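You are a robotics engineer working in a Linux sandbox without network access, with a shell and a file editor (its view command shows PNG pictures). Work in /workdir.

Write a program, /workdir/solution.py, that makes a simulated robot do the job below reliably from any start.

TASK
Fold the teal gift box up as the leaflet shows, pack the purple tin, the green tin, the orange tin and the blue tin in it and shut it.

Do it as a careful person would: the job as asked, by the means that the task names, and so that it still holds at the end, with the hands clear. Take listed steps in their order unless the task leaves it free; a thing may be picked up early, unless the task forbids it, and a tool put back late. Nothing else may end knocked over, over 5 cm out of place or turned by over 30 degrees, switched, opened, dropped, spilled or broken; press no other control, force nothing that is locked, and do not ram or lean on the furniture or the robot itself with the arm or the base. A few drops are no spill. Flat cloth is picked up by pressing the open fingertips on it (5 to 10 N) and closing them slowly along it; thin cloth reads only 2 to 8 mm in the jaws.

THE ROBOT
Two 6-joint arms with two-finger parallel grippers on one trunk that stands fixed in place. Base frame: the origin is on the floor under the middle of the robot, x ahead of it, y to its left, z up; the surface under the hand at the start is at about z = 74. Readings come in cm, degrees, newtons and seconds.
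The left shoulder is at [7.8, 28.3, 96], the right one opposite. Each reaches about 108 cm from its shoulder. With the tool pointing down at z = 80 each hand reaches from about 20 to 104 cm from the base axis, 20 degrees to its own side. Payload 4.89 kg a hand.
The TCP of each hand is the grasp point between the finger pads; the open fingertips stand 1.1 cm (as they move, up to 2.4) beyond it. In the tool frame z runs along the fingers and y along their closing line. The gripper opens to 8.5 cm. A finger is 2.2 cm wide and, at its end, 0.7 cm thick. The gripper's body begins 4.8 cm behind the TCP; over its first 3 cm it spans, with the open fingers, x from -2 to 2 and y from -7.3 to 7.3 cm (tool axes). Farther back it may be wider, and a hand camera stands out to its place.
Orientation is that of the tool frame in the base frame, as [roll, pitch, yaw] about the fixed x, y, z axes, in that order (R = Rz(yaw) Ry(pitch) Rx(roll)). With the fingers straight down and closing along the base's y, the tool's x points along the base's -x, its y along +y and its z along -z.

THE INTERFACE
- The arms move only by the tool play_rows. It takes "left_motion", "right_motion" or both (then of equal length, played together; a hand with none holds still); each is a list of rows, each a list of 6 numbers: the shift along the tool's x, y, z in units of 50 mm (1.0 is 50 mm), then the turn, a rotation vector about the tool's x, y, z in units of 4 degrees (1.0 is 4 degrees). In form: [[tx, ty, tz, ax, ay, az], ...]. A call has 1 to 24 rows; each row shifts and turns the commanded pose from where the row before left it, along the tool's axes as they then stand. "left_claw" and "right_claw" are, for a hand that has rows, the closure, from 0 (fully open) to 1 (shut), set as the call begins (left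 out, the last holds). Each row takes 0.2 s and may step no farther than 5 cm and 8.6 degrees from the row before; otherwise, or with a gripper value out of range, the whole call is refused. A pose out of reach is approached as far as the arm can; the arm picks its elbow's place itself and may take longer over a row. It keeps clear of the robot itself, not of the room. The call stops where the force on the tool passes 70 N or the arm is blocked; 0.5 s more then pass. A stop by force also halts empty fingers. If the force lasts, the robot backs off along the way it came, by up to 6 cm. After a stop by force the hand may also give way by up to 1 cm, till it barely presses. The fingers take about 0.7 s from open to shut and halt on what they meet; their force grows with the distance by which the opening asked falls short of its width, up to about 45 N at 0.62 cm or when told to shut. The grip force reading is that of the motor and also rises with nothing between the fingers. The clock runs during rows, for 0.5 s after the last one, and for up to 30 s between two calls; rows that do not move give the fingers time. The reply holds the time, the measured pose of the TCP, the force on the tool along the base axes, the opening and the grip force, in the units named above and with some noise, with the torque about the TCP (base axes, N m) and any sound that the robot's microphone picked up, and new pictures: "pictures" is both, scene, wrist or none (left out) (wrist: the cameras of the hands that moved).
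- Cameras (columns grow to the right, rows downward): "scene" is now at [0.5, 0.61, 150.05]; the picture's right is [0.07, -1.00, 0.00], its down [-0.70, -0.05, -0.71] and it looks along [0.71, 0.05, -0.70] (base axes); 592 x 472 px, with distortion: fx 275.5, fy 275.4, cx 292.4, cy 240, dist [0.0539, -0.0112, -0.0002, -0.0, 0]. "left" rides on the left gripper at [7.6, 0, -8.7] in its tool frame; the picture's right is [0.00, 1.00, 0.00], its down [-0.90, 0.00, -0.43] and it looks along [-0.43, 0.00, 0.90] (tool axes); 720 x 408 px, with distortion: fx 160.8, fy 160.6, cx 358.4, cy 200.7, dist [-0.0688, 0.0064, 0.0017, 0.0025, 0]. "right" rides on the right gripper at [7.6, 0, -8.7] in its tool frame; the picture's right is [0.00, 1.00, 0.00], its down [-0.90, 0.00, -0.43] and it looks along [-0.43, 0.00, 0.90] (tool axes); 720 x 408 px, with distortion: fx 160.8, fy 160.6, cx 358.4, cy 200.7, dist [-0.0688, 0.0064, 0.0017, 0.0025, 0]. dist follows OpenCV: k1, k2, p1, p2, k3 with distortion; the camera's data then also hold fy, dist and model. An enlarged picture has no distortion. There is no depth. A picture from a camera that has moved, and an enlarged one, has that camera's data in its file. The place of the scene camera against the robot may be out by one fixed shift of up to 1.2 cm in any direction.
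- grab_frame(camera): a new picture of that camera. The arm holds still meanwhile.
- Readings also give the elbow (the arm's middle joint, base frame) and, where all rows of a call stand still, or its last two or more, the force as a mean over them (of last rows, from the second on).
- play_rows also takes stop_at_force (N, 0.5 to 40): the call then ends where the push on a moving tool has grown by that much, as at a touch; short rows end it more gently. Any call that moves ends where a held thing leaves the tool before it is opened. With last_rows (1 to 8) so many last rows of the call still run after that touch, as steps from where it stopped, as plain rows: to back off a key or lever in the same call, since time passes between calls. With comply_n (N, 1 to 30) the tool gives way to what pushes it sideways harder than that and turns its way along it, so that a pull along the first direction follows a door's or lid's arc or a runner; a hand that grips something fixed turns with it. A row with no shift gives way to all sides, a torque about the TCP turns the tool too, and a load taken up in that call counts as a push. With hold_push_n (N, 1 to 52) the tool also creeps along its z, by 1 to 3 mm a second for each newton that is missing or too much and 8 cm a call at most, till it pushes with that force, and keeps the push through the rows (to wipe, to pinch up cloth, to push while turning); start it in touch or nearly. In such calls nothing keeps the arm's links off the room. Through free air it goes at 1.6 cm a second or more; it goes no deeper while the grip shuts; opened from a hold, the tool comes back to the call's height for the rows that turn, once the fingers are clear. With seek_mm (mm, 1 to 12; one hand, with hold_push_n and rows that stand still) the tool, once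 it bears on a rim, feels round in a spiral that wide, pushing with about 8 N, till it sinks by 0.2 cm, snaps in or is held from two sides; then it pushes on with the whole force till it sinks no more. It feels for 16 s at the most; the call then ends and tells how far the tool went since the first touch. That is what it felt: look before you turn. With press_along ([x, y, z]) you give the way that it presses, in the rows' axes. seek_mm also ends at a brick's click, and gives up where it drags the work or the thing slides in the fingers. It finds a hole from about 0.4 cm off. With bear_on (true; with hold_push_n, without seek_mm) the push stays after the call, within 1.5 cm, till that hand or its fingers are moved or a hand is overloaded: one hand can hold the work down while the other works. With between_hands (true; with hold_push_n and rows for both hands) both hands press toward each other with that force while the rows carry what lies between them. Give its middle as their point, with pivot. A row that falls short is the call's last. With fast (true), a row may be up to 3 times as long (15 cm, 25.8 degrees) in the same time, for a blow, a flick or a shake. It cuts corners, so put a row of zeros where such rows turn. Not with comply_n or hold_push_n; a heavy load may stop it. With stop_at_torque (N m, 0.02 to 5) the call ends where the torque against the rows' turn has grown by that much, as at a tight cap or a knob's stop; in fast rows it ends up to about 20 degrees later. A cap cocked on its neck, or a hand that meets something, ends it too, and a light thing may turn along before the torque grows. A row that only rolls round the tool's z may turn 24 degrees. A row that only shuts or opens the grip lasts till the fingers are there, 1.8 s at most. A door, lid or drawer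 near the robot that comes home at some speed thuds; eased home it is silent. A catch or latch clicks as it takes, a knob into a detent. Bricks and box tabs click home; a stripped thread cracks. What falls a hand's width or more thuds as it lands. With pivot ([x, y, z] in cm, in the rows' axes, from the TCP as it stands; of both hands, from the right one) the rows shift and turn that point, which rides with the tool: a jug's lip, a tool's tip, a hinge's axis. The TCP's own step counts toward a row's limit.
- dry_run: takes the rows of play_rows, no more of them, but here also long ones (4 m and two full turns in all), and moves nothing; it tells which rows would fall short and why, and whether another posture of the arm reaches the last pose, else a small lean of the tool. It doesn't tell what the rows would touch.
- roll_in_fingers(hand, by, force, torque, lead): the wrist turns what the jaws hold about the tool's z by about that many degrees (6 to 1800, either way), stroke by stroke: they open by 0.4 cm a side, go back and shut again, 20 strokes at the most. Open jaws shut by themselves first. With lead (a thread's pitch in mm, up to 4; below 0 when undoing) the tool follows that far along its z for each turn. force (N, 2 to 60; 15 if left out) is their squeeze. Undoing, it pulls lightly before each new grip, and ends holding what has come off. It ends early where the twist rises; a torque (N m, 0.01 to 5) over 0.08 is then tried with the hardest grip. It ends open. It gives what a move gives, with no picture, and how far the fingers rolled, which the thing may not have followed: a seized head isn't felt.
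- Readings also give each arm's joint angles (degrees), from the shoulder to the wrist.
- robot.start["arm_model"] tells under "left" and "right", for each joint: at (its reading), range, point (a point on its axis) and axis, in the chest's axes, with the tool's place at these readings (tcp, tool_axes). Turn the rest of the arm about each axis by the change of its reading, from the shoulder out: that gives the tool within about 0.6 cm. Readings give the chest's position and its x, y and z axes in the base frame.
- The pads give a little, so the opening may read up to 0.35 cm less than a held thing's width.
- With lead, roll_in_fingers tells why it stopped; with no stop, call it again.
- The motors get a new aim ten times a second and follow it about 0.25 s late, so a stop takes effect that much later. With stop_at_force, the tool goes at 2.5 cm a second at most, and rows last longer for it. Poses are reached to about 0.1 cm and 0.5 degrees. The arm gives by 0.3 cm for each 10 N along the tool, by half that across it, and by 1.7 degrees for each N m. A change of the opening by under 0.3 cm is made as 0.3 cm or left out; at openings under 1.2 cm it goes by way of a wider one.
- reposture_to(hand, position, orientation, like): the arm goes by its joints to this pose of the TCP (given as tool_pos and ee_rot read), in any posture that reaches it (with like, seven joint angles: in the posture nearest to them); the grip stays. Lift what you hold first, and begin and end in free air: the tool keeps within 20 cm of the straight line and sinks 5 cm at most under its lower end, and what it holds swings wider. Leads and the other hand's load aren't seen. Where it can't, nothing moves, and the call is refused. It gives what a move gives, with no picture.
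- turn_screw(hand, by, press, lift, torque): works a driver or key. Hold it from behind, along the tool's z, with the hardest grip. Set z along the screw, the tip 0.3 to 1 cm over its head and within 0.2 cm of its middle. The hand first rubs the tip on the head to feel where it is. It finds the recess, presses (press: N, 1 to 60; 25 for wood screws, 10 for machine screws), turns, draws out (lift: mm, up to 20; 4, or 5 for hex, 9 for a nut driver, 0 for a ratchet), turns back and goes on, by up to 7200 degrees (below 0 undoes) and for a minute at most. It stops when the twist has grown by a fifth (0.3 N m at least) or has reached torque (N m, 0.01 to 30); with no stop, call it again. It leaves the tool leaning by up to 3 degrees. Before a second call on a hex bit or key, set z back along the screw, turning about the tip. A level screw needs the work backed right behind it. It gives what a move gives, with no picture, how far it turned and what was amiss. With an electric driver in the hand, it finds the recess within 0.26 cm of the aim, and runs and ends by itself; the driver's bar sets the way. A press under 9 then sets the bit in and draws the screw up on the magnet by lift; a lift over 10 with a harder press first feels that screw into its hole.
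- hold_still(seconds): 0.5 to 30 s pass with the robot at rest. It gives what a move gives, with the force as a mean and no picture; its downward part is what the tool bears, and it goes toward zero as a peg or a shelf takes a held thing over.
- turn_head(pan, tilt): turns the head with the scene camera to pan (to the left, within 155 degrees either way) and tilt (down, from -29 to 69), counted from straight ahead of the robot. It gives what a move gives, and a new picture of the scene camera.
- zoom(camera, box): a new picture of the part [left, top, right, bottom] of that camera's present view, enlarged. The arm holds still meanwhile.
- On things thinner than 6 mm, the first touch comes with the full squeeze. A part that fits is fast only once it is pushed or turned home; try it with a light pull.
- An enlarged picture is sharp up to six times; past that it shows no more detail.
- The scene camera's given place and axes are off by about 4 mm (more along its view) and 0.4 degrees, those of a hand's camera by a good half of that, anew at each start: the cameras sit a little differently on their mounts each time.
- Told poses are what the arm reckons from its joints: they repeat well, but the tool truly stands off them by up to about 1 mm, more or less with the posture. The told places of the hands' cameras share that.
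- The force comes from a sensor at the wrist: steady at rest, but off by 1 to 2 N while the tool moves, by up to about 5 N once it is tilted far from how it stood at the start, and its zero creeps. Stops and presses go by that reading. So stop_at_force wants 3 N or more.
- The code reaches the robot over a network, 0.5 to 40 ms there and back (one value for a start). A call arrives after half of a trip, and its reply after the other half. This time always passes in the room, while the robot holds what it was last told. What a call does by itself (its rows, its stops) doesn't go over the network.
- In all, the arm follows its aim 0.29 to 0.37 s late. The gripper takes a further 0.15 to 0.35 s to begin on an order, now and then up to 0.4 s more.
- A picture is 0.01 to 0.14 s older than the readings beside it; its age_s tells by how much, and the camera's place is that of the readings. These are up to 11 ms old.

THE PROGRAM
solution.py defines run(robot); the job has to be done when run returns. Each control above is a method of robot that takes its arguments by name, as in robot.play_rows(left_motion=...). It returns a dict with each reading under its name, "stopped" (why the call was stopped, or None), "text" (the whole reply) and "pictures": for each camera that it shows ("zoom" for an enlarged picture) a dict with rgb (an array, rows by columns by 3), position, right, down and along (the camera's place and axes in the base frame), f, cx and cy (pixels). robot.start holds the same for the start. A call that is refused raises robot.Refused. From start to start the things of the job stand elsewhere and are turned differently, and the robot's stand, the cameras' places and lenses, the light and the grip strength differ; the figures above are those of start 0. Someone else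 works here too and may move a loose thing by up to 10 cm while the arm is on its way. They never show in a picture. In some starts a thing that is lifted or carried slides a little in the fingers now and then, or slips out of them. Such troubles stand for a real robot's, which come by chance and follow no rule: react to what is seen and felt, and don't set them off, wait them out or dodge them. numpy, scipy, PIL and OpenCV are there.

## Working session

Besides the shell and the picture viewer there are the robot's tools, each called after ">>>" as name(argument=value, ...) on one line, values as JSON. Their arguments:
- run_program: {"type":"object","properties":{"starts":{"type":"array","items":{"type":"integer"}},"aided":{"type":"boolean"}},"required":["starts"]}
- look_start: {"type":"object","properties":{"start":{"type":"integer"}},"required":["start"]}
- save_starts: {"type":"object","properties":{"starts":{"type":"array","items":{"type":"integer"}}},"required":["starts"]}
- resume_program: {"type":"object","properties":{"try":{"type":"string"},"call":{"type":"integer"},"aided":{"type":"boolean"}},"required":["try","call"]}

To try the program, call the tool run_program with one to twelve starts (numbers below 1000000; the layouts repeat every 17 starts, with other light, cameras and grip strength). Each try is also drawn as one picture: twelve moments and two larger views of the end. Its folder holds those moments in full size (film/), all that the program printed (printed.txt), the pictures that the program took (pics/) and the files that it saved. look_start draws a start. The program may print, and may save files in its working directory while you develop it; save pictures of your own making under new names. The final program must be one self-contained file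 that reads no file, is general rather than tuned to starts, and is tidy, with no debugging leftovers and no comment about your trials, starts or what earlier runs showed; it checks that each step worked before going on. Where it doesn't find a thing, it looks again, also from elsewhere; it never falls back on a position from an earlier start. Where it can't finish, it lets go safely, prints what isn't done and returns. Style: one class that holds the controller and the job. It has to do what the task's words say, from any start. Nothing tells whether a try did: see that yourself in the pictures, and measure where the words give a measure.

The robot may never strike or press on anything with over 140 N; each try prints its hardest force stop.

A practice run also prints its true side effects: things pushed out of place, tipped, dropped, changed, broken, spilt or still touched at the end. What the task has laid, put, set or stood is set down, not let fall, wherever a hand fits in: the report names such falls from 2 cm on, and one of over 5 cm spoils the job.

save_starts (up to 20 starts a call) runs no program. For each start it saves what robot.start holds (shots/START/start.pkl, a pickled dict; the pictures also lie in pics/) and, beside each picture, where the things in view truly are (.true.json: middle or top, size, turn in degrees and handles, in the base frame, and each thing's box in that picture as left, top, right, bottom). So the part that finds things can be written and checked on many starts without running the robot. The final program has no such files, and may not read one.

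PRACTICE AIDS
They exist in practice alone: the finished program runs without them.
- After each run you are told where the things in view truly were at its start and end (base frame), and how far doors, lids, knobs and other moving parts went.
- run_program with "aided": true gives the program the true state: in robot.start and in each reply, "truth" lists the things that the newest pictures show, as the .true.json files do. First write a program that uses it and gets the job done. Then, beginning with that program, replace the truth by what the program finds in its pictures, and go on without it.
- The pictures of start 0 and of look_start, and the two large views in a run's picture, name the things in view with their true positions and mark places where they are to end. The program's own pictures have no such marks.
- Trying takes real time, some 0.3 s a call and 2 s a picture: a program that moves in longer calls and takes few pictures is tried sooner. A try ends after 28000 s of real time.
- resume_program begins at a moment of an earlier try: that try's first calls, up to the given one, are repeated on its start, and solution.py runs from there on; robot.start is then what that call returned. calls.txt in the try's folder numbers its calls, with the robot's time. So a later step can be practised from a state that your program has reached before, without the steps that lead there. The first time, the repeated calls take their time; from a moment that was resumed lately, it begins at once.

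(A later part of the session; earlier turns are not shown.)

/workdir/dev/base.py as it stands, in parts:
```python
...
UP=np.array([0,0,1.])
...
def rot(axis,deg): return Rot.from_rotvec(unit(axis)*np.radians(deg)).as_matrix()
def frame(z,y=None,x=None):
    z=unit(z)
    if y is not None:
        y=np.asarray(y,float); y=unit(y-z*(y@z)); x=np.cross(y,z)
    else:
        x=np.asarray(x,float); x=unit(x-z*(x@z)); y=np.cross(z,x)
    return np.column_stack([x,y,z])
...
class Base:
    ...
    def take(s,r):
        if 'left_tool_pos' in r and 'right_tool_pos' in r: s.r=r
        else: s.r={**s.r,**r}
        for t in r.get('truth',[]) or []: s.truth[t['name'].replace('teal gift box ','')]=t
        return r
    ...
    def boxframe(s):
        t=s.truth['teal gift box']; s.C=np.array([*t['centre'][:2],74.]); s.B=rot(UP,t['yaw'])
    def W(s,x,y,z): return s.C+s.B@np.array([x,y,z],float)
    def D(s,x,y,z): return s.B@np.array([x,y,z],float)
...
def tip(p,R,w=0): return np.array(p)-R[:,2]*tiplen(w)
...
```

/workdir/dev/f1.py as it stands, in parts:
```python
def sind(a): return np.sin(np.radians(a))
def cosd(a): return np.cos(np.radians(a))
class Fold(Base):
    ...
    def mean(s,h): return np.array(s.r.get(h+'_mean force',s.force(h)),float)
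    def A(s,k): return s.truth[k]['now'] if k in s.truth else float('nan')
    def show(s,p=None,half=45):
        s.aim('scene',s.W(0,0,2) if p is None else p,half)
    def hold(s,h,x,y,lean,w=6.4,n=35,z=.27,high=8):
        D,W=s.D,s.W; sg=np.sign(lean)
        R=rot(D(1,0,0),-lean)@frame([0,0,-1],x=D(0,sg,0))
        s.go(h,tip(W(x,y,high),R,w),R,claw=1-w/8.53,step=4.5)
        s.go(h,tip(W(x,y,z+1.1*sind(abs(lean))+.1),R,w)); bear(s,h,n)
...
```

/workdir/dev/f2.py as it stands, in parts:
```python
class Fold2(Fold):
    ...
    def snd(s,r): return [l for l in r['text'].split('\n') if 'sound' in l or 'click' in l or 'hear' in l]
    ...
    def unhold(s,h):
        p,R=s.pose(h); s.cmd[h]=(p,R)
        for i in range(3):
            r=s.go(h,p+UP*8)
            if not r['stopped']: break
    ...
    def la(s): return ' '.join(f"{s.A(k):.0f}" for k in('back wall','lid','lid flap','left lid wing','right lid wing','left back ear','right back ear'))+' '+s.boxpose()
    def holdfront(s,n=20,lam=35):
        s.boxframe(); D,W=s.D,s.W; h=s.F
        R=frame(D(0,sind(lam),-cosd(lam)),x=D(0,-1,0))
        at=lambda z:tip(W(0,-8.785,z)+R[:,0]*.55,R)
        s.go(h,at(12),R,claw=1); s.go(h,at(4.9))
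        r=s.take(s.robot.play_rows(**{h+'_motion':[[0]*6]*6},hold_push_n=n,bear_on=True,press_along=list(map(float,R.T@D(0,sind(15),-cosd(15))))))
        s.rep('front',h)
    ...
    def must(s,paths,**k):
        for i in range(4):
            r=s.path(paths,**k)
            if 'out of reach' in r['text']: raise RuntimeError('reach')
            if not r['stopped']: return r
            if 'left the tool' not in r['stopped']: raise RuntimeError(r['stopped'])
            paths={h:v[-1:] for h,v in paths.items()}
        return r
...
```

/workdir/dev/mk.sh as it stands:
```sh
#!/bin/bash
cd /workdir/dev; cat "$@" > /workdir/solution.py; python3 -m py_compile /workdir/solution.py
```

>>> resume_program(try="039_start3", call=188, aided=true)

```text
start 3: the program ran to its end; ended at 385 s after 31 calls; force stops 0; side effects: wj box front is still touched; wj box roll is still touched; wj box lid is still touched; picture: runs/042_start3/film.png
truly, at the start (base frame, cm): teal gift box middle [71.8, -8.5, 74.1], turned -13.0 degrees; purple tin middle [61.8, -35.0, 75.1], turned 94.0 degrees; teal gift box inside top [71.8, -8.3, 74.3], turned -13.0 degrees; green tin middle [78.5, 32.1, 75.1], turned -63.0 degrees; orange tin middle [86.6, -34.6, 75.1], turned -85.0 degrees; blue tin middle [89.0, 24.0, 75.1], turned -32.0 degrees; teal gift box left lid wing middle [67.7, 14.5, 74.1], turned to 0.0 degrees (shut 90.0, open 0.0); teal gift box lid flap middle [79.0, 21.6, 74.1], turned to 0.0 degrees (shut 90.0, open 0.0); teal gift box lid middle [76.7, 12.1, 74.1], turned to 0.0 degrees (shut 90.0, open 0.0); teal gift box left front ear middle [59.2, -16.8, 74.1], turned to -0.0 degrees (shut 90.0, open 0.0); teal gift box inner wall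 middle [68.1, -23.8, 74.1], turned to 0.0 degrees (shut 90.0, open 0.0); teal gift box wall top middle [68.7, -21.4, 74.1], turned to -0.0 degrees (shut 90.0, open 0.0); teal gift box front wall middle [69.3, -19.0, 74.1], turned to -0.0 degrees (shut 90.0, open 0.0); teal gift box left back ear middle [64.3, 4.4, 74.1], turned to 0.0 degrees (shut 90.0, open 0.0); teal gift box right lid wing middle [85.9, 10.2, 74.1], turned to 0.0 degrees (shut 90.0, open 0.0); teal gift box back wall middle [74.3, 2.0, 74.1], turned to -0.0 degrees (shut 90.0, open 0.0)
truly, at the end (base frame, cm): teal gift box middle [73.0, -8.4, 74.1], turned -14.0 degrees; purple tin middle [61.8, -35.0, 75.1], turned 94.0 degrees; green tin middle [75.8, 41.3, 75.1], turned -65.0 degrees; blue tin middle [89.0, 24.0, 75.1], turned -32.0 degrees; teal gift box wall top middle [71.0, -16.4, 78.4], turned to 91.9 degrees (shut 90.0, open 0.0); teal gift box lid flap middle [71.2, -15.3, 77.9], turned to 90.0 degrees (shut 90.0, open 0.0); teal gift box front wall middle [70.9, -16.7, 76.3], turned to 90.6 degrees (shut 90.0, open 0.0); teal gift box inner wall middle [71.0, -16.1, 76.3], turned to 87.1 degrees (shut 90.0, open 0.0); teal gift box lid middle [73.2, -7.3, 79.0], turned to 93.1 degrees (shut 90.0, open 0.0); teal gift box left front ear middle [65.7, -15.1, 76.2], turned to 90.0 degrees (shut 90.0, open 0.0); teal gift box left lid wing middle [67.2, -6.2, 78.8], turned to 172.0 degrees (shut 90.0, open 0.0); teal gift box right lid wing middle [79.0, -9.1, 78.8], turned to 172.0 degrees (shut 90.0, open 0.0); teal gift box left side middle [65.1, -6.4, 76.3], turned to 91.9 degrees (shut 90.0, open 0.0); teal gift box right side middle [80.8, -10.3, 76.3], turned to 91.9 degrees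 (shut 90.0, open 0.0); teal gift box left back ear middle [68.8, -0.1, 76.2], turned to 122.0 degrees (shut 90.0, open 0.0); teal gift box back wall middle [75.1, 0.3, 76.3], turned to 82.7 degrees (shut 90.0, open 0.0)
truly, parts that move: teal gift box left lid wing turns from 90 (shut) to 0 (open) degrees: 0 at the start, 0 to 172 on the way, 172 at the end; teal gift box lid flap turns from 90 (shut) to 0 (open) degrees: 0 at the start, 0 to 102.3 on the way, 90 at the end; teal gift box lid turns from 90 (shut) to 0 (open) degrees: 0 at the start, 0 to 95.7 on the way, 93.1 at the end; teal gift box left front ear turns from 90 (shut) to 0 (open) degrees: -0 at the start, -0 to 90 on the way, 90 at the end; teal gift box inner wall turns from 90 (shut) to 0 (open) degrees: 0 at the start, 0 to 87.1 on the way, 87.1 at the end; teal gift box wall top turns from 90 (shut) to 0 (open) degrees: -0 at the start, -0 to 92.2 on the way, 91.9 at the end; teal gift box front wall turns from 90 (shut) to 0 (open) degrees: -0 at the start, -0 to 90.6 on the way, 90.6 at the end; teal gift box left back ear turns from 90 (shut) to 0 (open) degrees: 0 at the start, 0 to 126.2 on the way, 122 at the end
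0.32 [-0.08  1.70  0.53] -0 -0 98 100 102 83 81 [72.8, -8.6, 74.1] -14.0 0
0.32 [-0.18  0.19 -0.24] 8 8 94 100 102 83 81 [72.8, -8.6, 74.3] -14.0 1
0.32 [-0.99  0.83  0.64] 19 18 88 100 102 83 82 [72.8, -8.5, 74.3] -14.0 1
0.29 [-1.00 -0.13  1.05] 30 28 82 100 102 83 83 [72.8, -8.5, 74.4] -13.0 2
6 8 90 100 102 83 81 [72.9, -8.5, 74.1] -14.0 0
[ 0.57 -5.32 -2.81] 24 22 90 100 102 83 82 [72.9, -8.5, 74.2] -14.0 0
[ 0.40 -3.94 -2.80] 29 54 90 100 102 83 83 [72.9, -8.4, 74.2] -14.0 0
[-0.13 -5.10 -1.74] 52 63 90 100 102 86 86 [72.9, -8.4, 74.1] -14.0 0
[-0.93 -4.27 -0.51] 58 67 90 100 102 90 89 [72.9, -8.4, 74.2] -14.0 0
(120,) [-0.59 -3.88 -1.26] 60 66 90 100 102 90 89 [72.9, -8.4, 74.4] -14.0 2 []
(130, 140, 150) [ 0.29 -5.37  0.52] 60 76 90 145 145 126 89 [72.9, -8.4, 74.1] -14.0 0 []
(160,) [ 0.29 -6.15  0.64] 60 84 90 158 158 120 89 [72.9, -8.4, 74.1] -14.0 0 []
(165,) [-1.27 -5.66  0.34] 60 89 90 164 164 118 89 [72.9, -8.4, 74.1] -14.0 0 []
(170,) [-0.97 -6.24  0.58] 60 93 90 169 169 117 89 [72.9, -8.4, 74.1] -14.0 0 []
(175,) [-1.13 -6.79  4.27] 60 96 90 172 172 117 89 [72.9, -8.4, 74.1] -14.0 0 []
(178,) [-2.76 -6.85 12.31] 60 95 90 172 172 119 89 [72.9, -8.4, 74.1] -14.0 0 []
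(180,) [-5.28 -9.91 18.77] 60 94 90 172 172 121 89 [72.9, -8.4, 74.1] -14.0 0 []
(182,) [ -6.12 -11.52  24.92] 60 93 90 172 172 122 89 [73.0, -8.4, 74.1] -14.0 0 []
```

```bash
cd /workdir/dev
cat >> f2.py <<'EOF'
    def on(s,H,a,r,lam):
        u=s.D(0,1,0); R=frame(-UP*cosd(lam)-u*sind(lam),x=u)
        return tip(H+(u*cosd(a)+UP*sind(a))*r+(u*sind(a)-UP*cosd(a))*.135+R[:,0]*1.1,R),R
    def raiselid(s):
        s.boxframe(); D,W=s.D,s.W; h=s.K; u=D(0,1,0); on=s.on
        H=W(0,8.65,.135); L=20.6
        def at(a,lam,pull=0,up=0):
            R=frame(-UP*cosd(lam)+u*sind(lam),x=D(-1,0,0))
            C=H+(u*cosd(a)+UP*sind(a))*(L+pull)+UP*up
            return tip(C-R[:,2]*.8,R),R
        s.must({h:[at(0,10,0,5)]},claw={h:.55}); s.must({h:[at(0,10)]},hold=2); F0=s.mean(h)
        s.must({h:[at(0,10)]},claw={h:1},hold=4); print(s.r[h+'_width'],s.B.T@(s.mean(h)-F0),s.la())
        for seg in((5,10,15),(25,35),(45,55)):
            s.must({h:[at(a,10+a,.35) for a in seg]},hold=2); print(s.r[h+'_width'],s.B.T@(s.mean(h)-F0),s.la())
        s.take(s.robot.hold_still(seconds=2))
        s.must({h:[at(a,10+a) for a in(45,35,25)]}); s.must({h:[at(25,35)]},claw={h:.55},hold=3); s.must({h:[at(25,35,0,6)]}); print(s.la())
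        s.must({h:[on(H,25,27,55)]},claw={h:1}); s.must({h:[on(H,10,22,55)]},hold=2); F0=s.mean(h)
        for seg in([(14,15,55)],[(25,14,55),(40,14.5,52)],[(50,15,48),(60,15.5,45),(70,16,35)],[(80,16.5,25),(90,17,15),(100,17.5,10)]):
            s.must({h:[on(H,*v) for v in seg]},hold=2); print(s.B.T@(s.mean(h)-F0),s.la())
        s.show(W(0,5,8),60)
        s.take(s.robot.hold_still(seconds=2))
        s.must({h:[on(H,*v) for v in[(80,16.5,25),(60,16.5,45),(45,17,50),(40,24,50)]]}); print(s.la())
    def close(s):
        s.boxframe(); D,W=s.D,s.W; h=s.K; u=D(0,1,0); on=s.on
        H=W(0,8.65,.135)
        s.must({h:[on(H,35,20,50),on(H,42,13.5,50)]},hold=2); F0=s.mean(h)
        for seg in([(55,13.3,48),(70,13.5,35)],[(80,13.7,25),(90,14,15),(100,14.3,10)]):
            s.must({h:[on(H,*v) for v in seg]},hold=2); print(s.B.T@(s.mean(h)-F0),s.la())
        H=W(0,8.65,4.485)
        for seg in((115,),(125,),(135,),(145,),(155,),(165,),(170,),(175,),(178,),(180,),(182,)):
            r=s.must({h:[on(H,a,10.2+(a-105)*.03,0) for a in seg]},hold=2); print(seg,s.B.T@(s.mean(h)-F0),s.la(),s.snd(r))
            if seg[-1] in(145,170,182): s.show(W(0,0,4),40)
EOF
cat > r.py <<'EOF'
def run(robot):
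    b=Fold2(robot); b.boxframe()
    b.unhold('right'); b.hold('right',0,0,-35,w=4.5,n=30,high=10); b.raiselid()
    b.unhold('right'); b.holdfront(); b.close()
EOF
./mk.sh base.py f1.py f2.py r.py
```

```text
(no output)
```

>>> resume_program(try="038_start3", call=180, aided=true)

```text
start 3: the program ran to its end; ended at 406 s after 49 calls; force stops 0; side effects: wj box front is still touched; wj box roll is still touched; picture: runs/043_start3/film.png
truly, at the start (base frame, cm): teal gift box middle [71.8, -8.5, 74.1], turned -13.0 degrees; purple tin middle [61.8, -35.0, 75.1], turned 94.0 degrees; teal gift box inside top [71.8, -8.3, 74.3], turned -13.0 degrees; green tin middle [78.5, 32.1, 75.1], turned -63.0 degrees; orange tin middle [86.6, -34.6, 75.1], turned -85.0 degrees; blue tin middle [89.0, 24.0, 75.1], turned -32.0 degrees; teal gift box left lid wing middle [67.7, 14.5, 74.1], turned to 0.0 degrees (shut 90.0, open 0.0); teal gift box lid flap middle [79.0, 21.6, 74.1], turned to 0.0 degrees (shut 90.0, open 0.0); teal gift box lid middle [76.7, 12.1, 74.1], turned to 0.0 degrees (shut 90.0, open 0.0); teal gift box left front ear middle [59.2, -16.8, 74.1], turned to -0.0 degrees (shut 90.0, open 0.0); teal gift box inner wall middle [68.1, -23.8, 74.1], turned to 0.0 degrees (shut 90.0, open 0.0); teal gift box wall top middle [68.7, -21.4, 74.1], turned to -0.0 degrees (shut 90.0, open 0.0); teal gift box front wall middle [69.3, -19.0, 74.1], turned to -0.0 degrees (shut 90.0, open 0.0); teal gift box left back ear middle [64.3, 4.4, 74.1], turned to 0.0 degrees (shut 90.0, open 0.0); teal gift box right lid wing middle [85.9, 10.2, 74.1], turned to 0.0 degrees (shut 90.0, open 0.0); teal gift box back wall middle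 [74.3, 2.0, 74.1], turned to -0.0 degrees (shut 90.0, open 0.0)
truly, at the end (base frame, cm): teal gift box middle [72.7, -10.1, 74.1], turned -14.0 degrees; purple tin middle [61.8, -35.0, 75.1], turned 94.0 degrees; teal gift box inside top [72.8, -10.0, 74.3], turned -14.0 degrees; green tin middle [75.8, 41.3, 75.1], turned -65.0 degrees; blue tin middle [89.0, 24.0, 75.1], turned -32.0 degrees; teal gift box wall top middle [70.8, -18.2, 78.4], turned to 90.7 degrees (shut 90.0, open 0.0); teal gift box front wall middle [70.7, -18.5, 76.3], turned to 90.6 degrees (shut 90.0, open 0.0); teal gift box inner wall middle [70.9, -17.8, 76.3], turned to 88.4 degrees (shut 90.0, open 0.0); teal gift box left front ear middle [65.5, -16.9, 76.3], turned to 90.0 degrees (shut 90.0, open 0.0); teal gift box left side middle [64.8, -8.2, 76.3], turned to 89.4 degrees (shut 90.0, open 0.0); teal gift box right side middle [80.7, -12.0, 76.3], turned to 89.4 degrees (shut 90.0, open 0.0); teal gift box left back ear middle [69.2, -0.5, 76.3], turned to 84.7 degrees (shut 90.0, open 0.0); teal gift box right back ear middle [80.3, -3.1, 76.3], turned to 84.2 degrees (shut 90.0, open 0.0); teal gift box back wall middle [75.2, 0.0, 75.4], turned to 35.2 degrees (shut 90.0, open 0.0); teal gift box lid middle [77.5, 9.6, 75.4], turned to -43.9 degrees (shut 90.0, open 0.0); teal gift box left lid wing middle [70.4, 11.8, 76.9], turned to 99.9 degrees (shut 90.0, open 0.0)
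truly, parts that move: teal gift box left lid wing turns from 90 (shut) to 0 (open) degrees: 0 at the start, 0 to 100 on the way, 99.9 at the end; teal gift box lid flap turns from 90 (shut) to 0 (open) degrees: 0 at the start, 0 to 126.3 on the way, 126.3 at the end; teal gift box lid turns from 90 (shut) to 0 (open) degrees: 0 at the start, -55.6 to 21.5 on the way, -43.9 at the end; teal gift box left front ear turns from 90 (shut) to 0 (open) degrees: -0 at the start, -0 to 90.1 on the way, 90 at the end; teal gift box inner wall turns from 90 (shut) to 0 (open) degrees: 0 at the start, 0 to 88.4 on the way, 88.4 at the end; teal gift box wall top turns from 90 (shut) to 0 (open) degrees: -0 at the start, -0 to 92.2 on the way, 90.7 at the end; teal gift box front wall turns from 90 (shut) to 0 (open) degrees: -0 at the start, -0 to 90.6 on the way, 90.6 at the end; teal gift box left back ear turns from 90 (shut) to 0 (open) degrees: 0 at the start, 0 to 112.9 on the way, 84.7 at the end
  stopped: stopped in row 3 (right hand): the held thing left the tool; the commanded pose is now the measured one
0.29 [-0.37  1.96  0.05] 0 -0 100 100 102 83 81 [72.7, -8.7, 74.1] -14.0 0
0.29 [ 0.27 -5.50 -1.76] 10 7 98 100 102 83 81 [72.7, -8.7, 74.1] -14.0 0
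0.32 [-1.71 -5.90 -3.68] 27 11 97 100 102 83 83 [72.7, -8.6, 74.1] -14.0 0
0.29 [-2.91 -4.69 -4.73] 49 9 97 100 102 86 86 [72.7, -8.6, 74.1] -14.0 0
17 -1 100 100 102 83 81 [72.8, -8.6, 74.1] -14.0 0
[ 1.41 20.53  6.19] 54 -45 100 100 102 86 86 [72.7, -9.5, 74.1] -14.0 0
[0.91 4.97 2.66] 84 -56 100 100 102 89 89 [72.7, -9.4, 74.1] -14.0 0
[-0.16  0.43 -0.62] 73 -7 100 100 102 88 88 [72.7, -9.4, 74.1] -14.0 0
[-0.46 -0.10  0.25] 82 22 100 100 102 89 89 [72.7, -9.4, 74.1] -14.0 0
33 -1 100 100 102 84 84 [72.8, -9.3, 74.1] -14.0 0
  stopped: stopped in row 3 (right hand): the held thing left the tool; the commanded pose is now the measured one
front t=386 r tip=[-0.01 -9.04  4.24] F=[-3.13 -1.71 16.10] w=0.0 oF=[0.51 1.26 0.30] | lid=-1 back wall=33 lid flap=100 left lid wing=100 right lid wing=102 left back ear=84 right back ear=84 left side=89 right side=89 wall top=92 front wall=90 inner wall=87 left front ear=90 [72.8, -9.3, 74.1] -14.0 0
[  0.10 -44.06 -12.87] 35 -44 126 100 102 85 84 [72.7, -10.2, 74.1] -14.0 0
[ -0.71 -44.75 -12.42] 35 -44 126 100 102 85 84 [72.7, -10.2, 74.1] -14.0 0
(115,) [ -0.86 -44.65 -12.19] 35 -44 126 100 102 85 84 [72.7, -10.2, 74.1] -14.0 0 []
(125,) [ -0.98 -45.35 -12.35] 35 -44 126 100 102 85 84 [72.7, -10.2, 74.1] -14.0 0 []
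(135,) [ -0.95 -45.47 -12.02] 35 -44 126 100 102 85 84 [72.7, -10.2, 74.1] -14.0 0 []
(145,) [ -0.54 -45.00 -12.32] 35 -44 126 100 102 85 84 [72.7, -10.2, 74.1] -14.0 0 []
(155,) [ -0.55 -45.06 -12.44] 35 -44 126 100 102 85 84 [72.7, -10.2, 74.1] -14.0 0 []
(165,) [ -0.76 -45.31 -12.24] 35 -44 126 100 102 85 84 [72.7, -10.1, 74.1] -14.0 0 []
(170,) [ -0.80 -45.47 -12.31] 35 -44 126 100 102 85 84 [72.7, -10.1, 74.1] -14.0 0 []
(175,) [ -0.91 -45.32 -12.01] 35 -44 126 100 102 85 84 [72.7, -10.1, 74.1] -14.0 0 []
(178,) [ -1.02 -45.10 -12.22] 35 -44 126 100 102 85 84 [72.7, -10.1, 74.1] -14.0 0 []
(180,) [ -0.85 -45.23 -12.11] 35 -44 126 100 102 85 84 [72.7, -10.1, 74.1] -14.0 0 []
(182,) [ -0.97 -45.41 -12.28] 35 -44 126 100 102 85 84 [72.7, -10.1, 74.1] -14.0 0 []
```

```bash
cd /workdir/dev
cat >> f2.py <<'EOF'
    def raiselid(s,psi=50):
        s.boxframe(); D,W=s.D,s.W; h=s.K
        H=W(0,8.65,.135); es=D(0,1,0); ed=D(sind(10),0,cosd(10))
        back=es*cosd(psi)+ed*sind(psi); R0=frame(-back,x=es*sind(psi)-ed*cosd(psi))
        def at(a,out=0):
            T=rot(D(1,0,0),a); R=T@R0
            return tip(H+T@(D(-7.75,13.85,0)+ed*1.5+back*out),R),R
        s.must({h:[at(0,7)]},claw={h:.6}); s.must({h:[at(0)]},hold=2); F0=s.mean(h)
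        s.must({h:[at(0)]},claw={h:1},hold=4); print(s.r[h+'_width'],s.B.T@(s.mean(h)-F0),s.la())
        for seg in((8,16,24,32,40),(48,56,64,72,80),(88,)):
            s.must({h:[at(a) for a in seg]},hold=2); print(s.r[h+'_width'],s.B.T@(s.mean(h)-F0),s.la())
        s.show(W(0,5,8),60)
        s.must({h:[at(a) for a in(80,72,64,56,48,42)]}); s.must({h:[at(42)]},claw={h:.6},hold=3); s.must({h:[at(42,7)]}); print(s.la())
    def close(s):
        s.boxframe(); D,W=s.D,s.W; h=s.K; u=D(0,1,0); on=s.on
        H=W(0,8.65,.135); a0=s.A('back wall')
        s.must({h:[(s.cmd[h][0]+UP*4+u*12,s.cmd[h][1]),on(H,a0-8,27,55)]},claw={h:1})
        s.must({h:[on(H,a0-16,22,55),on(H,a0-12,13.5,55)]},hold=2); F0=s.mean(h); print(s.la())
        for seg in([(a0,13,55),(60,13.2,48),(70,13.4,38)],[(80,13.6,28),(90,13.8,18),(100,14,10)]):
            s.must({h:[on(H,*v) for v in seg]},hold=2); print(s.B.T@(s.mean(h)-F0),s.la())
        H=W(0,8.65,4.485)
        for seg in((115,),(125,),(135,),(145,),(155,),(165,),(170,),(175,),(178,),(180,),(182,)):
            r=s.must({h:[on(H,a,10.+(a-105)*.03,0) for a in seg]},hold=2); print(seg,s.B.T@(s.mean(h)-F0),s.la(),s.snd(r))
            if seg[-1] in(145,170,182): s.show(W(0,0,4),40)
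EOF
cat > r.py <<'EOF'
def run(robot):
    b=Fold2(robot); b.boxframe()
    b.unhold('right'); b.hold('right',2,0,-35,w=4.5,n=30,high=10); b.raiselid()
    b.unhold('right'); b.holdfront(); b.close()
EOF
./mk.sh base.py f1.py f2.py r.py
```

```text
(no output)
```

>>> resume_program(try="038_start3", call=180, aided=true)

```text
start 3: the program ran to its end; ended at 388 s after 41 calls; force stops 0; side effects: wj box front is still touched; wj box roll is still touched; wj box lid is still touched; picture: runs/044_start3/film.png
truly, at the start (base frame, cm): teal gift box middle [71.8, -8.5, 74.1], turned -13.0 degrees; purple tin middle [61.8, -35.0, 75.1], turned 94.0 degrees; teal gift box inside top [71.8, -8.3, 74.3], turned -13.0 degrees; green tin middle [78.5, 32.1, 75.1], turned -63.0 degrees; orange tin middle [86.6, -34.6, 75.1], turned -85.0 degrees; blue tin middle [89.0, 24.0, 75.1], turned -32.0 degrees; teal gift box left lid wing middle [67.7, 14.5, 74.1], turned to 0.0 degrees (shut 90.0, open 0.0); teal gift box lid flap middle [79.0, 21.6, 74.1], turned to 0.0 degrees (shut 90.0, open 0.0); teal gift box lid middle [76.7, 12.1, 74.1], turned to 0.0 degrees (shut 90.0, open 0.0); teal gift box left front ear middle [59.2, -16.8, 74.1], turned to -0.0 degrees (shut 90.0, open 0.0); teal gift box inner wall middle [68.1, -23.8, 74.1], turned to 0.0 degrees (shut 90.0, open 0.0); teal gift box wall top middle [68.7, -21.4, 74.1], turned to -0.0 degrees (shut 90.0, open 0.0); teal gift box front wall middle [69.3, -19.0, 74.1], turned to -0.0 degrees (shut 90.0, open 0.0); teal gift box left back ear middle [64.3, 4.4, 74.1], turned to 0.0 degrees (shut 90.0, open 0.0); teal gift box right lid wing middle [85.9, 10.2, 74.1], turned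 to 0.0 degrees (shut 90.0, open 0.0); teal gift box back wall middle [74.3, 2.0, 74.1], turned to -0.0 degrees (shut 90.0, open 0.0)
truly, at the end (base frame, cm): teal gift box middle [72.8, -8.6, 74.1], turned -14.0 degrees; purple tin middle [61.8, -35.0, 75.1], turned 94.0 degrees; green tin middle [75.8, 41.3, 75.1], turned -65.0 degrees; blue tin middle [89.0, 24.0, 75.1], turned -32.0 degrees; teal gift box wall top middle [70.9, -16.6, 78.4], turned to 92.0 degrees (shut 90.0, open 0.0); teal gift box lid middle [72.9, -8.1, 78.1], turned to 91.6 degrees (shut 90.0, open 0.0); teal gift box front wall middle [70.8, -17.0, 76.3], turned to 90.6 degrees (shut 90.0, open 0.0); teal gift box inner wall middle [71.0, -16.3, 76.3], turned to 87.1 degrees (shut 90.0, open 0.0); teal gift box lid flap middle [71.1, -15.6, 76.2], turned to 102.1 degrees (shut 90.0, open 0.0); teal gift box left front ear middle [65.6, -15.3, 76.3], turned to 90.6 degrees (shut 90.0, open 0.0); teal gift box left lid wing middle [65.7, -6.6, 76.5], turned to 99.7 degrees (shut 90.0, open 0.0); teal gift box right lid wing middle [80.1, -10.1, 76.5], turned to 101.6 degrees (shut 90.0, open 0.0); teal gift box left side middle [64.9, -6.6, 76.3], turned to 89.5 degrees (shut 90.0, open 0.0); teal gift box right side middle [80.8, -10.5, 76.3], turned to 89.5 degrees (shut 90.0, open 0.0); teal gift box back wall middle [74.9, -0.2, 76.3], turned to 90.5 degrees (shut 90.0, open 0.0); teal gift box left back ear middle [69.2, 0.9, 76.3], turned to 89.9 degrees (shut 90.0, open 0.0)
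truly, parts that move: teal gift box left lid wing turns from 90 (shut) to 0 (open) degrees: 0 at the start, 0 to 100 on the way, 99.7 at the end; teal gift box lid flap turns from 90 (shut) to 0 (open) degrees: 0 at the start, 0 to 102.3 on the way, 102.1 at the end; teal gift box lid turns from 90 (shut) to 0 (open) degrees: 0 at the start, -0.3 to 91.6 on the way, 91.6 at the end; teal gift box left front ear turns from 90 (shut) to 0 (open) degrees: -0 at the start, -0 to 90.8 on the way, 90.6 at the end; teal gift box inner wall turns from 90 (shut) to 0 (open) degrees: 0 at the start, 0 to 87.1 on the way, 87.1 at the end; teal gift box wall top turns from 90 (shut) to 0 (open) degrees: -0 at the start, -0 to 92.2 on the way, 92 at the end; teal gift box front wall turns from 90 (shut) to 0 (open) degrees: -0 at the start, -0 to 90.6 on the way, 90.6 at the end; teal gift box left back ear turns from 90 (shut) to 0 (open) degrees: 0 at the start, 0 to 90.1 on the way, 89.9 at the end
  stopped: stopped in row 3 (right hand): the held thing left the tool; the commanded pose is now the measured one
0.29 [ 0.48 -0.17  0.06] 0 -0 102 100 102 83 81 [72.7, -8.7, 74.1] -14.0 0
0.29 [ 1.14  1.46 -2.67] 38 3 102 100 102 85 85 [72.7, -8.7, 74.1] -14.0 0
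0.29 [-0.03 -0.18 -1.24] 79 2 102 99 102 89 89 [72.7, -8.6, 74.1] -14.0 0
0.29 [-0.32 -0.45  1.52] 87 2 102 99 102 89 89 [72.7, -8.6, 74.1] -13.0 0
31 -0 102 100 102 83 83 [72.7, -8.7, 74.1] -14.0 0
  stopped: stopped in row 3 (right hand): the held thing left the tool; the commanded pose is now the measured one
front t=364 r tip=[-0.04 -9.04  4.18] F=[-3.07 -1.75 15.78] w=0.0 oF=[-0.02  0.51  0.80] | back wall=31 lid flap=102 left lid wing=100 right lid wing=102 left back ear=83 right back ear=83 left side=89 right side=89 wall top=92 front wall=90 inner wall=87 left front ear=90 [72.7, -8.6, 74.1] -14.0 0
30 -0 102 100 102 83 83 [72.8, -8.6, 74.1] -14.0 0
[ 0.03  0.38 -0.63] 67 4 102 100 102 83 88 [72.8, -8.6, 74.2] -14.0 0
[-0.42  0.79  0.02] 91 14 102 100 102 90 88 [72.8, -8.6, 74.2] -14.0 0
(115,) [-0.84  0.73  0.38] 91 24 102 100 102 90 88 [72.8, -8.6, 74.2] -14.0 0 []
(125,) [-0.87  0.15  0.59] 91 34 102 100 102 90 88 [72.8, -8.6, 74.2] -14.0 0 []
(135,) [-1.31  0.03  0.71] 91 44 102 100 102 90 88 [72.8, -8.6, 74.1] -14.0 0 []
(145,) [-1.31 -0.87  1.22] 91 54 102 100 102 90 88 [72.8, -8.6, 74.1] -14.0 0 []
(155,) [-0.70 -0.38  1.05] 91 64 102 100 102 90 88 [72.8, -8.6, 74.1] -14.0 0 []
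(165,) [-0.78 -0.71  1.21] 91 74 102 100 102 90 88 [72.8, -8.6, 74.1] -14.0 0 []
(170,) [-0.88 -0.69  1.32] 91 79 102 100 102 90 88 [72.8, -8.6, 74.1] -14.0 0 []
(175,) [-0.94 -0.75  1.07] 91 84 102 100 102 90 88 [72.8, -8.6, 74.1] -14.0 0 []
(178,) [-1.09 -0.75  1.02] 91 87 102 100 102 90 88 [72.8, -8.6, 74.1] -14.0 0 []
(180,) [-0.79 -1.22  1.48] 91 89 102 100 102 90 88 [72.8, -8.6, 74.1] -14.0 0 []
(182,) [-1.30 -1.21  1.45] 90 92 102 100 102 90 88 [72.8, -8.6, 74.1] -14.0 0 []
```

```bash
cd /workdir/dev
cat > r.py <<'EOF'
def run(robot):
    b=Fold2(robot); b.boxframe(); H=b.W(0,8.65,4.485); h='left'; F0=b.mean(h)
    print(b.r['text'][-100:])
    for a in (183,184,185,187):
        r=b.must({h:[b.on(H,a,12.3,0)]},hold=2); print(a,b.B.T@(b.mean(h)-F0),b.la(),b.snd(r))
    b.take(b.robot.hold_still(seconds=10)); b.show(b.W(0,0,4),40)
    for a in (180,175,165,150,120):
        r=b.must({h:[b.on(H,a,12.3,0)]},hold=2); print(a,b.B.T@(b.mean(h)-F0),b.la(),b.snd(r))
    b.show(b.W(0,0,4),40)
EOF
./mk.sh base.py f1.py f2.py r.py; tail -2 ../runs/044_start3/calls.txt
```

```text
220 388.1 s play_rows
221 388.1 s zoom
```

>>> resume_program(try="044_start3", call=220, aided=true)

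```text
start 3: the program ran to its end; ended at 411 s after 15 calls; force stops 0; side effects: wj box front is still touched; wj box roll is still touched; wj box lid is still touched; picture: runs/045_start3/film.png
truly, at the start (base frame, cm): teal gift box middle [71.8, -8.5, 74.1], turned -13.0 degrees; purple tin middle [61.8, -35.0, 75.1], turned 94.0 degrees; teal gift box inside top [71.8, -8.3, 74.3], turned -13.0 degrees; green tin middle [78.5, 32.1, 75.1], turned -63.0 degrees; orange tin middle [86.6, -34.6, 75.1], turned -85.0 degrees; blue tin middle [89.0, 24.0, 75.1], turned -32.0 degrees; teal gift box left lid wing middle [67.7, 14.5, 74.1], turned to 0.0 degrees (shut 90.0, open 0.0); teal gift box lid flap middle [79.0, 21.6, 74.1], turned to 0.0 degrees (shut 90.0, open 0.0); teal gift box lid middle [76.7, 12.1, 74.1], turned to 0.0 degrees (shut 90.0, open 0.0); teal gift box left front ear middle [59.2, -16.8, 74.1], turned to -0.0 degrees (shut 90.0, open 0.0); teal gift box inner wall middle [68.1, -23.8, 74.1], turned to 0.0 degrees (shut 90.0, open 0.0); teal gift box wall top middle [68.7, -21.4, 74.1], turned to -0.0 degrees (shut 90.0, open 0.0); teal gift box front wall middle [69.3, -19.0, 74.1], turned to -0.0 degrees (shut 90.0, open 0.0); teal gift box left back ear middle [64.3, 4.4, 74.1], turned to 0.0 degrees (shut 90.0, open 0.0); teal gift box right lid wing middle [85.9, 10.2, 74.1], turned to 0.0 degrees (shut 90.0, open 0.0); teal gift box back wall middle [74.3, 2.0, 74.1], turned to -0.0 degrees (shut 90.0, open 0.0)
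truly, at the end (base frame, cm): teal gift box middle [72.9, -8.5, 74.1], turned -14.0 degrees; purple tin middle [61.8, -35.0, 75.1], turned 94.0 degrees; teal gift box inside top [72.9, -8.3, 74.3], turned -14.0 degrees; orange tin middle [86.6, -34.6, 75.1], turned -85.0 degrees; blue tin middle [89.0, 24.0, 75.1], turned -32.0 degrees; teal gift box wall top middle [71.0, -16.5, 78.4], turned to 91.9 degrees (shut 90.0, open 0.0); teal gift box front wall middle [70.9, -16.9, 76.3], turned to 90.6 degrees (shut 90.0, open 0.0); teal gift box lid flap middle [72.8, -8.9, 89.9], turned to 102.1 degrees (shut 90.0, open 0.0); teal gift box inner wall middle [71.0, -16.2, 76.3], turned to 87.1 degrees (shut 90.0, open 0.0); teal gift box left front ear middle [65.6, -15.3, 76.3], turned to 90.0 degrees (shut 90.0, open 0.0); teal gift box lid middle [74.2, -3.1, 84.6], turned to 60.5 degrees (shut 90.0, open 0.0); teal gift box left lid wing middle [66.6, -2.8, 83.9], turned to 99.8 degrees (shut 90.0, open 0.0); teal gift box right lid wing middle [81.0, -6.3, 83.9], turned to 101.6 degrees (shut 90.0, open 0.0); teal gift box left side middle [65.0, -6.6, 76.3], turned to 89.5 degrees (shut 90.0, open 0.0); teal gift box right side middle [80.8, -10.4, 76.3], turned to 89.5 degrees (shut 90.0, open 0.0); teal gift box back wall middle [75.1, 0.8, 76.1], turned to 66.0 degrees (shut 90.0, open 0.0)
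truly, parts that move: teal gift box left lid wing turns from 90 (shut) to 0 (open) degrees: 0 at the start, 0 to 100 on the way, 99.8 at the end; teal gift box lid flap turns from 90 (shut) to 0 (open) degrees: 0 at the start, 0 to 105.8 on the way, 102.1 at the end; teal gift box lid turns from 90 (shut) to 0 (open) degrees: 0 at the start, -0.3 to 92.9 on the way, 60.5 at the end; teal gift box left front ear turns from 90 (shut) to 0 (open) degrees: -0 at the start, -0 to 90 on the way, 90 at the end; teal gift box inner wall turns from 90 (shut) to 0 (open) degrees: 0 at the start, 0 to 87.1 on the way, 87.1 at the end; teal gift box wall top turns from 90 (shut) to 0 (open) degrees: -0 at the start, -0 to 92.2 on the way, 91.9 at the end; teal gift box front wall turns from 90 (shut) to 0 (open) degrees: -0 at the start, -0 to 90.6 on the way, 90.6 at the end; teal gift box left back ear turns from 90 (shut) to 0 (open) degrees: 0 at the start, 0 to 90.1 on the way, 89.9 at the end

chest axes: [[1.0, 0.0, 0.0005], [0.0, 1.0, 0.0], [-0.0005, 0.0, 1.0]]
head pan, tilt: [-1.4, 47.4]
183 [-0.27 -0.78  2.20] 90 93 102 100 102 90 90 [72.8, -8.6, 74.1] -14.0 0 []
184 [-0.49 -0.28  5.40] 90 93 102 100 102 90 90 [72.8, -8.5, 74.1] -14.0 0 []
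185 [-1.39 -0.59  8.86] 90 92 102 100 102 90 90 [72.8, -8.5, 74.1] -14.0 0 []
187 [-2.62 -1.67 15.74] 90 92 102 100 102 90 90 [72.8, -8.5, 74.1] -14.0 0 []
180 [ 0.36 -0.35 -0.67] 90 90 102 100 102 90 90 [72.9, -8.5, 74.1] -14.0 0 []
175 [ 0.36 -0.37 -0.79] 88 87 102 100 102 90 90 [72.9, -8.5, 74.1] -14.0 0 []
165 [ 0.00 -0.31 -1.04] 86 80 102 100 102 90 90 [72.9, -8.5, 74.1] -14.0 0 []
150 [-0.05 -0.52 -1.23] 83 68 102 100 102 90 90 [72.9, -8.5, 74.1] -14.0 0 []
120 [ 0.25 -0.24 -1.27] 66 60 102 100 102 90 90 [72.9, -8.5, 74.1] -14.0 0 []
```

```bash
cd /workdir/dev
cat > r.py <<'EOF'
def run(robot):
    b=Fold2(robot); b.boxframe(); H=b.W(0,8.65,4.485); h='left'; F0=b.mean(h)
    r=b.must({h:[b.on(H,186,12.3,0)]},hold=2)
    for rr in (12.1,11.9,11.7,11.5,11.3,11.0,10.7):
        r=b.must({h:[b.on(H,186,rr,0)]},hold=2); print(rr,b.B.T@(b.mean(h)-F0),b.A('back wall'),b.A('lid'),b.la(),b.snd(r))
    b.show(b.W(-6,6,4),15)
    for a in (183,180,177,174,170):
        r=b.must({h:[b.on(H,a,11,0)]},hold=2); print(a,b.B.T@(b.mean(h)-F0),b.la(),b.snd(r))
    b.must({h:[b.on(H,160,11,0)]},hold=2); b.show(b.W(-6,4,5),18);print(b.la())
    b.must({h:[b.on(H,140,11,0)]},hold=2); b.show(b.W(-6,4,5),18);print(b.la())
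EOF
./mk.sh base.py f1.py f2.py r.py
```

```text
(no output)
```

>>> resume_program(try="044_start3", call=220, aided=true)

```text
start 3: the program crashed; ended at 388 s after 3 calls; force stops 0; side effects: wj box front is still touched; wj box roll is still touched; wj box lid is still touched; picture: runs/046_start3/film.png
truly, at the start (base frame, cm): teal gift box middle [71.8, -8.5, 74.1], turned -13.0 degrees; purple tin middle [61.8, -35.0, 75.1], turned 94.0 degrees; teal gift box inside top [71.8, -8.3, 74.3], turned -13.0 degrees; green tin middle [78.5, 32.1, 75.1], turned -63.0 degrees; orange tin middle [86.6, -34.6, 75.1], turned -85.0 degrees; blue tin middle [89.0, 24.0, 75.1], turned -32.0 degrees; teal gift box left lid wing middle [67.7, 14.5, 74.1], turned to 0.0 degrees (shut 90.0, open 0.0); teal gift box lid flap middle [79.0, 21.6, 74.1], turned to 0.0 degrees (shut 90.0, open 0.0); teal gift box lid middle [76.7, 12.1, 74.1], turned to 0.0 degrees (shut 90.0, open 0.0); teal gift box left front ear middle [59.2, -16.8, 74.1], turned to -0.0 degrees (shut 90.0, open 0.0); teal gift box inner wall middle [68.1, -23.8, 74.1], turned to 0.0 degrees (shut 90.0, open 0.0); teal gift box wall top middle [68.7, -21.4, 74.1], turned to -0.0 degrees (shut 90.0, open 0.0); teal gift box front wall middle [69.3, -19.0, 74.1], turned to -0.0 degrees (shut 90.0, open 0.0); teal gift box left back ear middle [64.3, 4.4, 74.1], turned to 0.0 degrees (shut 90.0, open 0.0); teal gift box right lid wing middle [85.9, 10.2, 74.1], turned to 0.0 degrees (shut 90.0, open 0.0); teal gift box back wall middle [74.3, 2.0, 74.1], turned to -0.0 degrees (shut 90.0, open 0.0)
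truly, at the end (base frame, cm): teal gift box middle [72.8, -8.6, 74.1], turned -14.0 degrees; purple tin middle [61.8, -35.0, 75.1], turned 94.0 degrees; teal gift box inside top [72.9, -8.4, 74.3], turned -14.0 degrees; orange tin middle [86.6, -34.6, 75.1], turned -85.0 degrees; blue tin middle [89.0, 24.0, 75.1], turned -32.0 degrees; teal gift box wall top middle [70.9, -16.6, 78.4], turned to 92.0 degrees (shut 90.0, open 0.0); teal gift box lid middle [72.9, -8.1, 78.1], turned to 91.6 degrees (shut 90.0, open 0.0); teal gift box front wall middle [70.8, -17.0, 76.3], turned to 90.6 degrees (shut 90.0, open 0.0); teal gift box inner wall middle [71.0, -16.3, 76.3], turned to 87.1 degrees (shut 90.0, open 0.0); teal gift box left lid wing middle [65.7, -6.6, 76.5], turned to 99.7 degrees (shut 90.0, open 0.0); teal gift box right lid wing middle [80.1, -10.1, 76.5], turned to 101.6 degrees (shut 90.0, open 0.0); teal gift box left side middle [64.9, -6.6, 76.3], turned to 89.5 degrees (shut 90.0, open 0.0); teal gift box right side middle [80.8, -10.5, 76.3], turned to 89.5 degrees (shut 90.0, open 0.0); teal gift box back wall middle [74.9, -0.2, 76.3], turned to 90.5 degrees (shut 90.0, open 0.0); leaflet middle [112.6, -11.6, 87.3], turned -86.0 degrees
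truly, parts that move: teal gift box left lid wing turns from 90 (shut) to 0 (open) degrees: 0 at the start, 0 to 99.7 on the way, 99.7 at the end; teal gift box lid flap turns from 90 (shut) to 0 (open) degrees: 0 at the start, 0 to 102.1 on the way, 102.1 at the end; teal gift box lid turns from 90 (shut) to 0 (open) degrees: 0 at the start, 0 to 91.6 on the way, 91.6 at the end; teal gift box left front ear turns from 90 (shut) to 0 (open) degrees: -0 at the start, -0 to -0 on the way, -0 at the end; teal gift box inner wall turns from 90 (shut) to 0 (open) degrees: 0 at the start, 0 to 87.1 on the way, 87.1 at the end; teal gift box wall top turns from 90 (shut) to 0 (open) degrees: -0 at the start, -0 to 92 on the way, 92 at the end; teal gift box front wall turns from 90 (shut) to 0 (open) degrees: -0 at the start, -0 to 90.6 on the way, 90.6 at the end; teal gift box left back ear turns from 90 (shut) to 0 (open) degrees: 0 at the start, 0 to 0 on the way, 0 at the end
Traceback (most recent call last):
  File "solution.py", line 414, in run
    b=Fold2(robot); b.boxframe(); H=b.W(0,8.65,4.485); h='left'; F0=b.mean(h)
                    ~~~~~~~~~~^^
  File "solution.py", line 77, in boxframe
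    t=s.truth['teal gift box']; s.C=np.array([*t['centre'][:2],74.]); s.B=rot(UP,t['yaw'])
      ~~~~~~~^^^^^^^^^^^^^^^^^
KeyError: 'teal gift box'
```

```bash
cd /workdir/dev; sed -i "s/b=Fold2(robot); b.boxframe();/b=Fold2(robot); b.truth['teal gift box']=dict(centre=[72.8,-8.6,74.1],yaw=-14,tilt=0); b.boxframe();/" r.py; ./mk.sh base.py f1.py f2.py r.py
```

```text
(no output)
```

>>> resume_program(try="044_start3", call=220, aided=true)

```text
start 3: the program ran to its end; ended at 407 s after 21 calls; force stops 0; side effects: wj box front is still touched; wj box roll is still touched; wj box lid is still touched; picture: runs/047_start3/film.png
truly, at the start (base frame, cm): teal gift box middle [71.8, -8.5, 74.1], turned -13.0 degrees; purple tin middle [61.8, -35.0, 75.1], turned 94.0 degrees; teal gift box inside top [71.8, -8.3, 74.3], turned -13.0 degrees; green tin middle [78.5, 32.1, 75.1], turned -63.0 degrees; orange tin middle [86.6, -34.6, 75.1], turned -85.0 degrees; blue tin middle [89.0, 24.0, 75.1], turned -32.0 degrees; teal gift box left lid wing middle [67.7, 14.5, 74.1], turned to 0.0 degrees (shut 90.0, open 0.0); teal gift box lid flap middle [79.0, 21.6, 74.1], turned to 0.0 degrees (shut 90.0, open 0.0); teal gift box lid middle [76.7, 12.1, 74.1], turned to 0.0 degrees (shut 90.0, open 0.0); teal gift box left front ear middle [59.2, -16.8, 74.1], turned to -0.0 degrees (shut 90.0, open 0.0); teal gift box inner wall middle [68.1, -23.8, 74.1], turned to 0.0 degrees (shut 90.0, open 0.0); teal gift box wall top middle [68.7, -21.4, 74.1], turned to -0.0 degrees (shut 90.0, open 0.0); teal gift box front wall middle [69.3, -19.0, 74.1], turned to -0.0 degrees (shut 90.0, open 0.0); teal gift box left back ear middle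 [64.3, 4.4, 74.1], turned to 0.0 degrees (shut 90.0, open 0.0); teal gift box right lid wing middle [85.9, 10.2, 74.1], turned to 0.0 degrees (shut 90.0, open 0.0); teal gift box back wall middle [74.3, 2.0, 74.1], turned to -0.0 degrees (shut 90.0, open 0.0)
truly, at the end (base frame, cm): teal gift box middle [72.9, -8.5, 74.1], turned -14.0 degrees; purple tin middle [61.8, -35.0, 75.1], turned 94.0 degrees; teal gift box inside top [72.9, -8.3, 74.3], turned -14.0 degrees; orange tin middle [86.6, -34.6, 75.1], turned -85.0 degrees; teal gift box wall top middle [70.9, -16.5, 78.4], turned to 91.9 degrees (shut 90.0, open 0.0); teal gift box front wall middle [70.9, -16.9, 76.3], turned to 90.4 degrees (shut 90.0, open 0.0); teal gift box inner wall middle [71.0, -16.2, 76.3], turned to 87.1 degrees (shut 90.0, open 0.0); teal gift box lid middle [73.6, -5.6, 83.3], turned to 63.2 degrees (shut 90.0, open 0.0); teal gift box lid flap middle [71.9, -12.7, 86.7], turned to 100.1 degrees (shut 90.0, open 0.0); teal gift box left lid wing middle [66.1, -5.1, 82.2], turned to 99.4 degrees (shut 90.0, open 0.0); teal gift box right lid wing middle [80.5, -8.5, 82.2], turned to 101.1 degrees (shut 90.0, open 0.0); teal gift box left side middle [64.9, -6.6, 76.3], turned to 89.6 degrees (shut 90.0, open 0.0); teal gift box right side middle [80.8, -10.4, 76.3], turned to 89.6 degrees (shut 90.0, open 0.0); teal gift box back wall middle [75.0, 0.3, 76.3], turned to 79.7 degrees (shut 90.0, open 0.0); teal gift box left back ear middle [69.3, 1.0, 76.3], turned to 88.8 degrees (shut 90.0, open 0.0); teal gift box right back ear middle [80.4, -1.7, 76.3], turned to 88.8 degrees (shut 90.0, open 0.0)
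truly, parts that move: teal gift box left lid wing turns from 90 (shut) to 0 (open) degrees: 0 at the start, 0 to 99.7 on the way, 99.4 at the end; teal gift box lid flap turns from 90 (shut) to 0 (open) degrees: 0 at the start, 0 to 102.1 on the way, 100.1 at the end; teal gift box lid turns from 90 (shut) to 0 (open) degrees: 0 at the start, 0 to 95.3 on the way, 63.2 at the end; teal gift box left front ear turns from 90 (shut) to 0 (open) degrees: -0 at the start, -0 to -0 on the way, -0 at the end; teal gift box inner wall turns from 90 (shut) to 0 (open) degrees: 0 at the start, 0 to 87.1 on the way, 87.1 at the end; teal gift box wall top turns from 90 (shut) to 0 (open) degrees: -0 at the start, -0 to 92 on the way, 91.9 at the end; teal gift box front wall turns from 90 (shut) to 0 (open) degrees: -0 at the start, -0 to 90.6 on the way, 90.4 at the end; teal gift box left back ear turns from 90 (shut) to 0 (open) degrees: 0 at the start, 0 to 89.4 on the way, 88.8 at the end
12.1 [-3.22 -2.58 13.53] 88.5 94.0 88 94 102 100 102 nan nan [72.8, -8.5, 74.1] -14.0 0 []
11.9 [-2.02 -5.49 13.28] 88.1 94.5 88 94 102 100 102 nan nan [72.9, -8.5, 74.1] -14.0 0 []
11.7 [ 0.68 -8.21 10.99] 87.2 95.3 87 95 102 100 102 nan nan [72.9, -8.5, 74.1] -14.0 0 []
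11.5 [-1.10 -8.13 11.07] 87.2 95.3 87 95 102 100 101 nan nan [72.9, -8.5, 74.1] -14.0 0 []
11.3 [-1.00 -8.50 11.15] 87.2 95.3 87 95 102 100 101 nan nan [72.9, -8.5, 74.1] -14.0 0 []
11.0 [ 0.77 -7.39  9.83] 87.2 95.3 87 95 102 100 101 nan nan [72.9, -8.5, 74.1] -14.0 0 []
10.7 [-0.08 -7.61  9.74] 87.2 95.3 87 95 102 100 101 nan nan [72.9, -8.5, 74.1] -14.0 0 []
183 [ 1.30 -1.11  1.76] 87 95 102 99 101 89 nan [72.9, -8.5, 74.1] -14.0 0 []
180 [ 0.25 -0.47 -0.55] 87 92 102 99 101 89 nan [72.9, -8.5, 74.1] -14.0 0 []
177 [-0.02 -0.13 -0.83] 87 90 102 99 101 89 nan [72.9, -8.5, 74.1] -14.0 0 []
174 [ 0.06 -0.17 -1.19] 87 88 102 99 101 89 nan [72.9, -8.5, 74.1] -14.0 0 []
170 [ 0.23 -0.23 -1.06] 86 84 102 99 101 89 nan [72.9, -8.5, 74.1] -14.0 0 []
85 76 102 99 101 89 nan [72.9, -8.5, 74.1] -14.0 0
80 63 102 99 101 89 nan [72.9, -8.5, 74.1] -14.0 0
```

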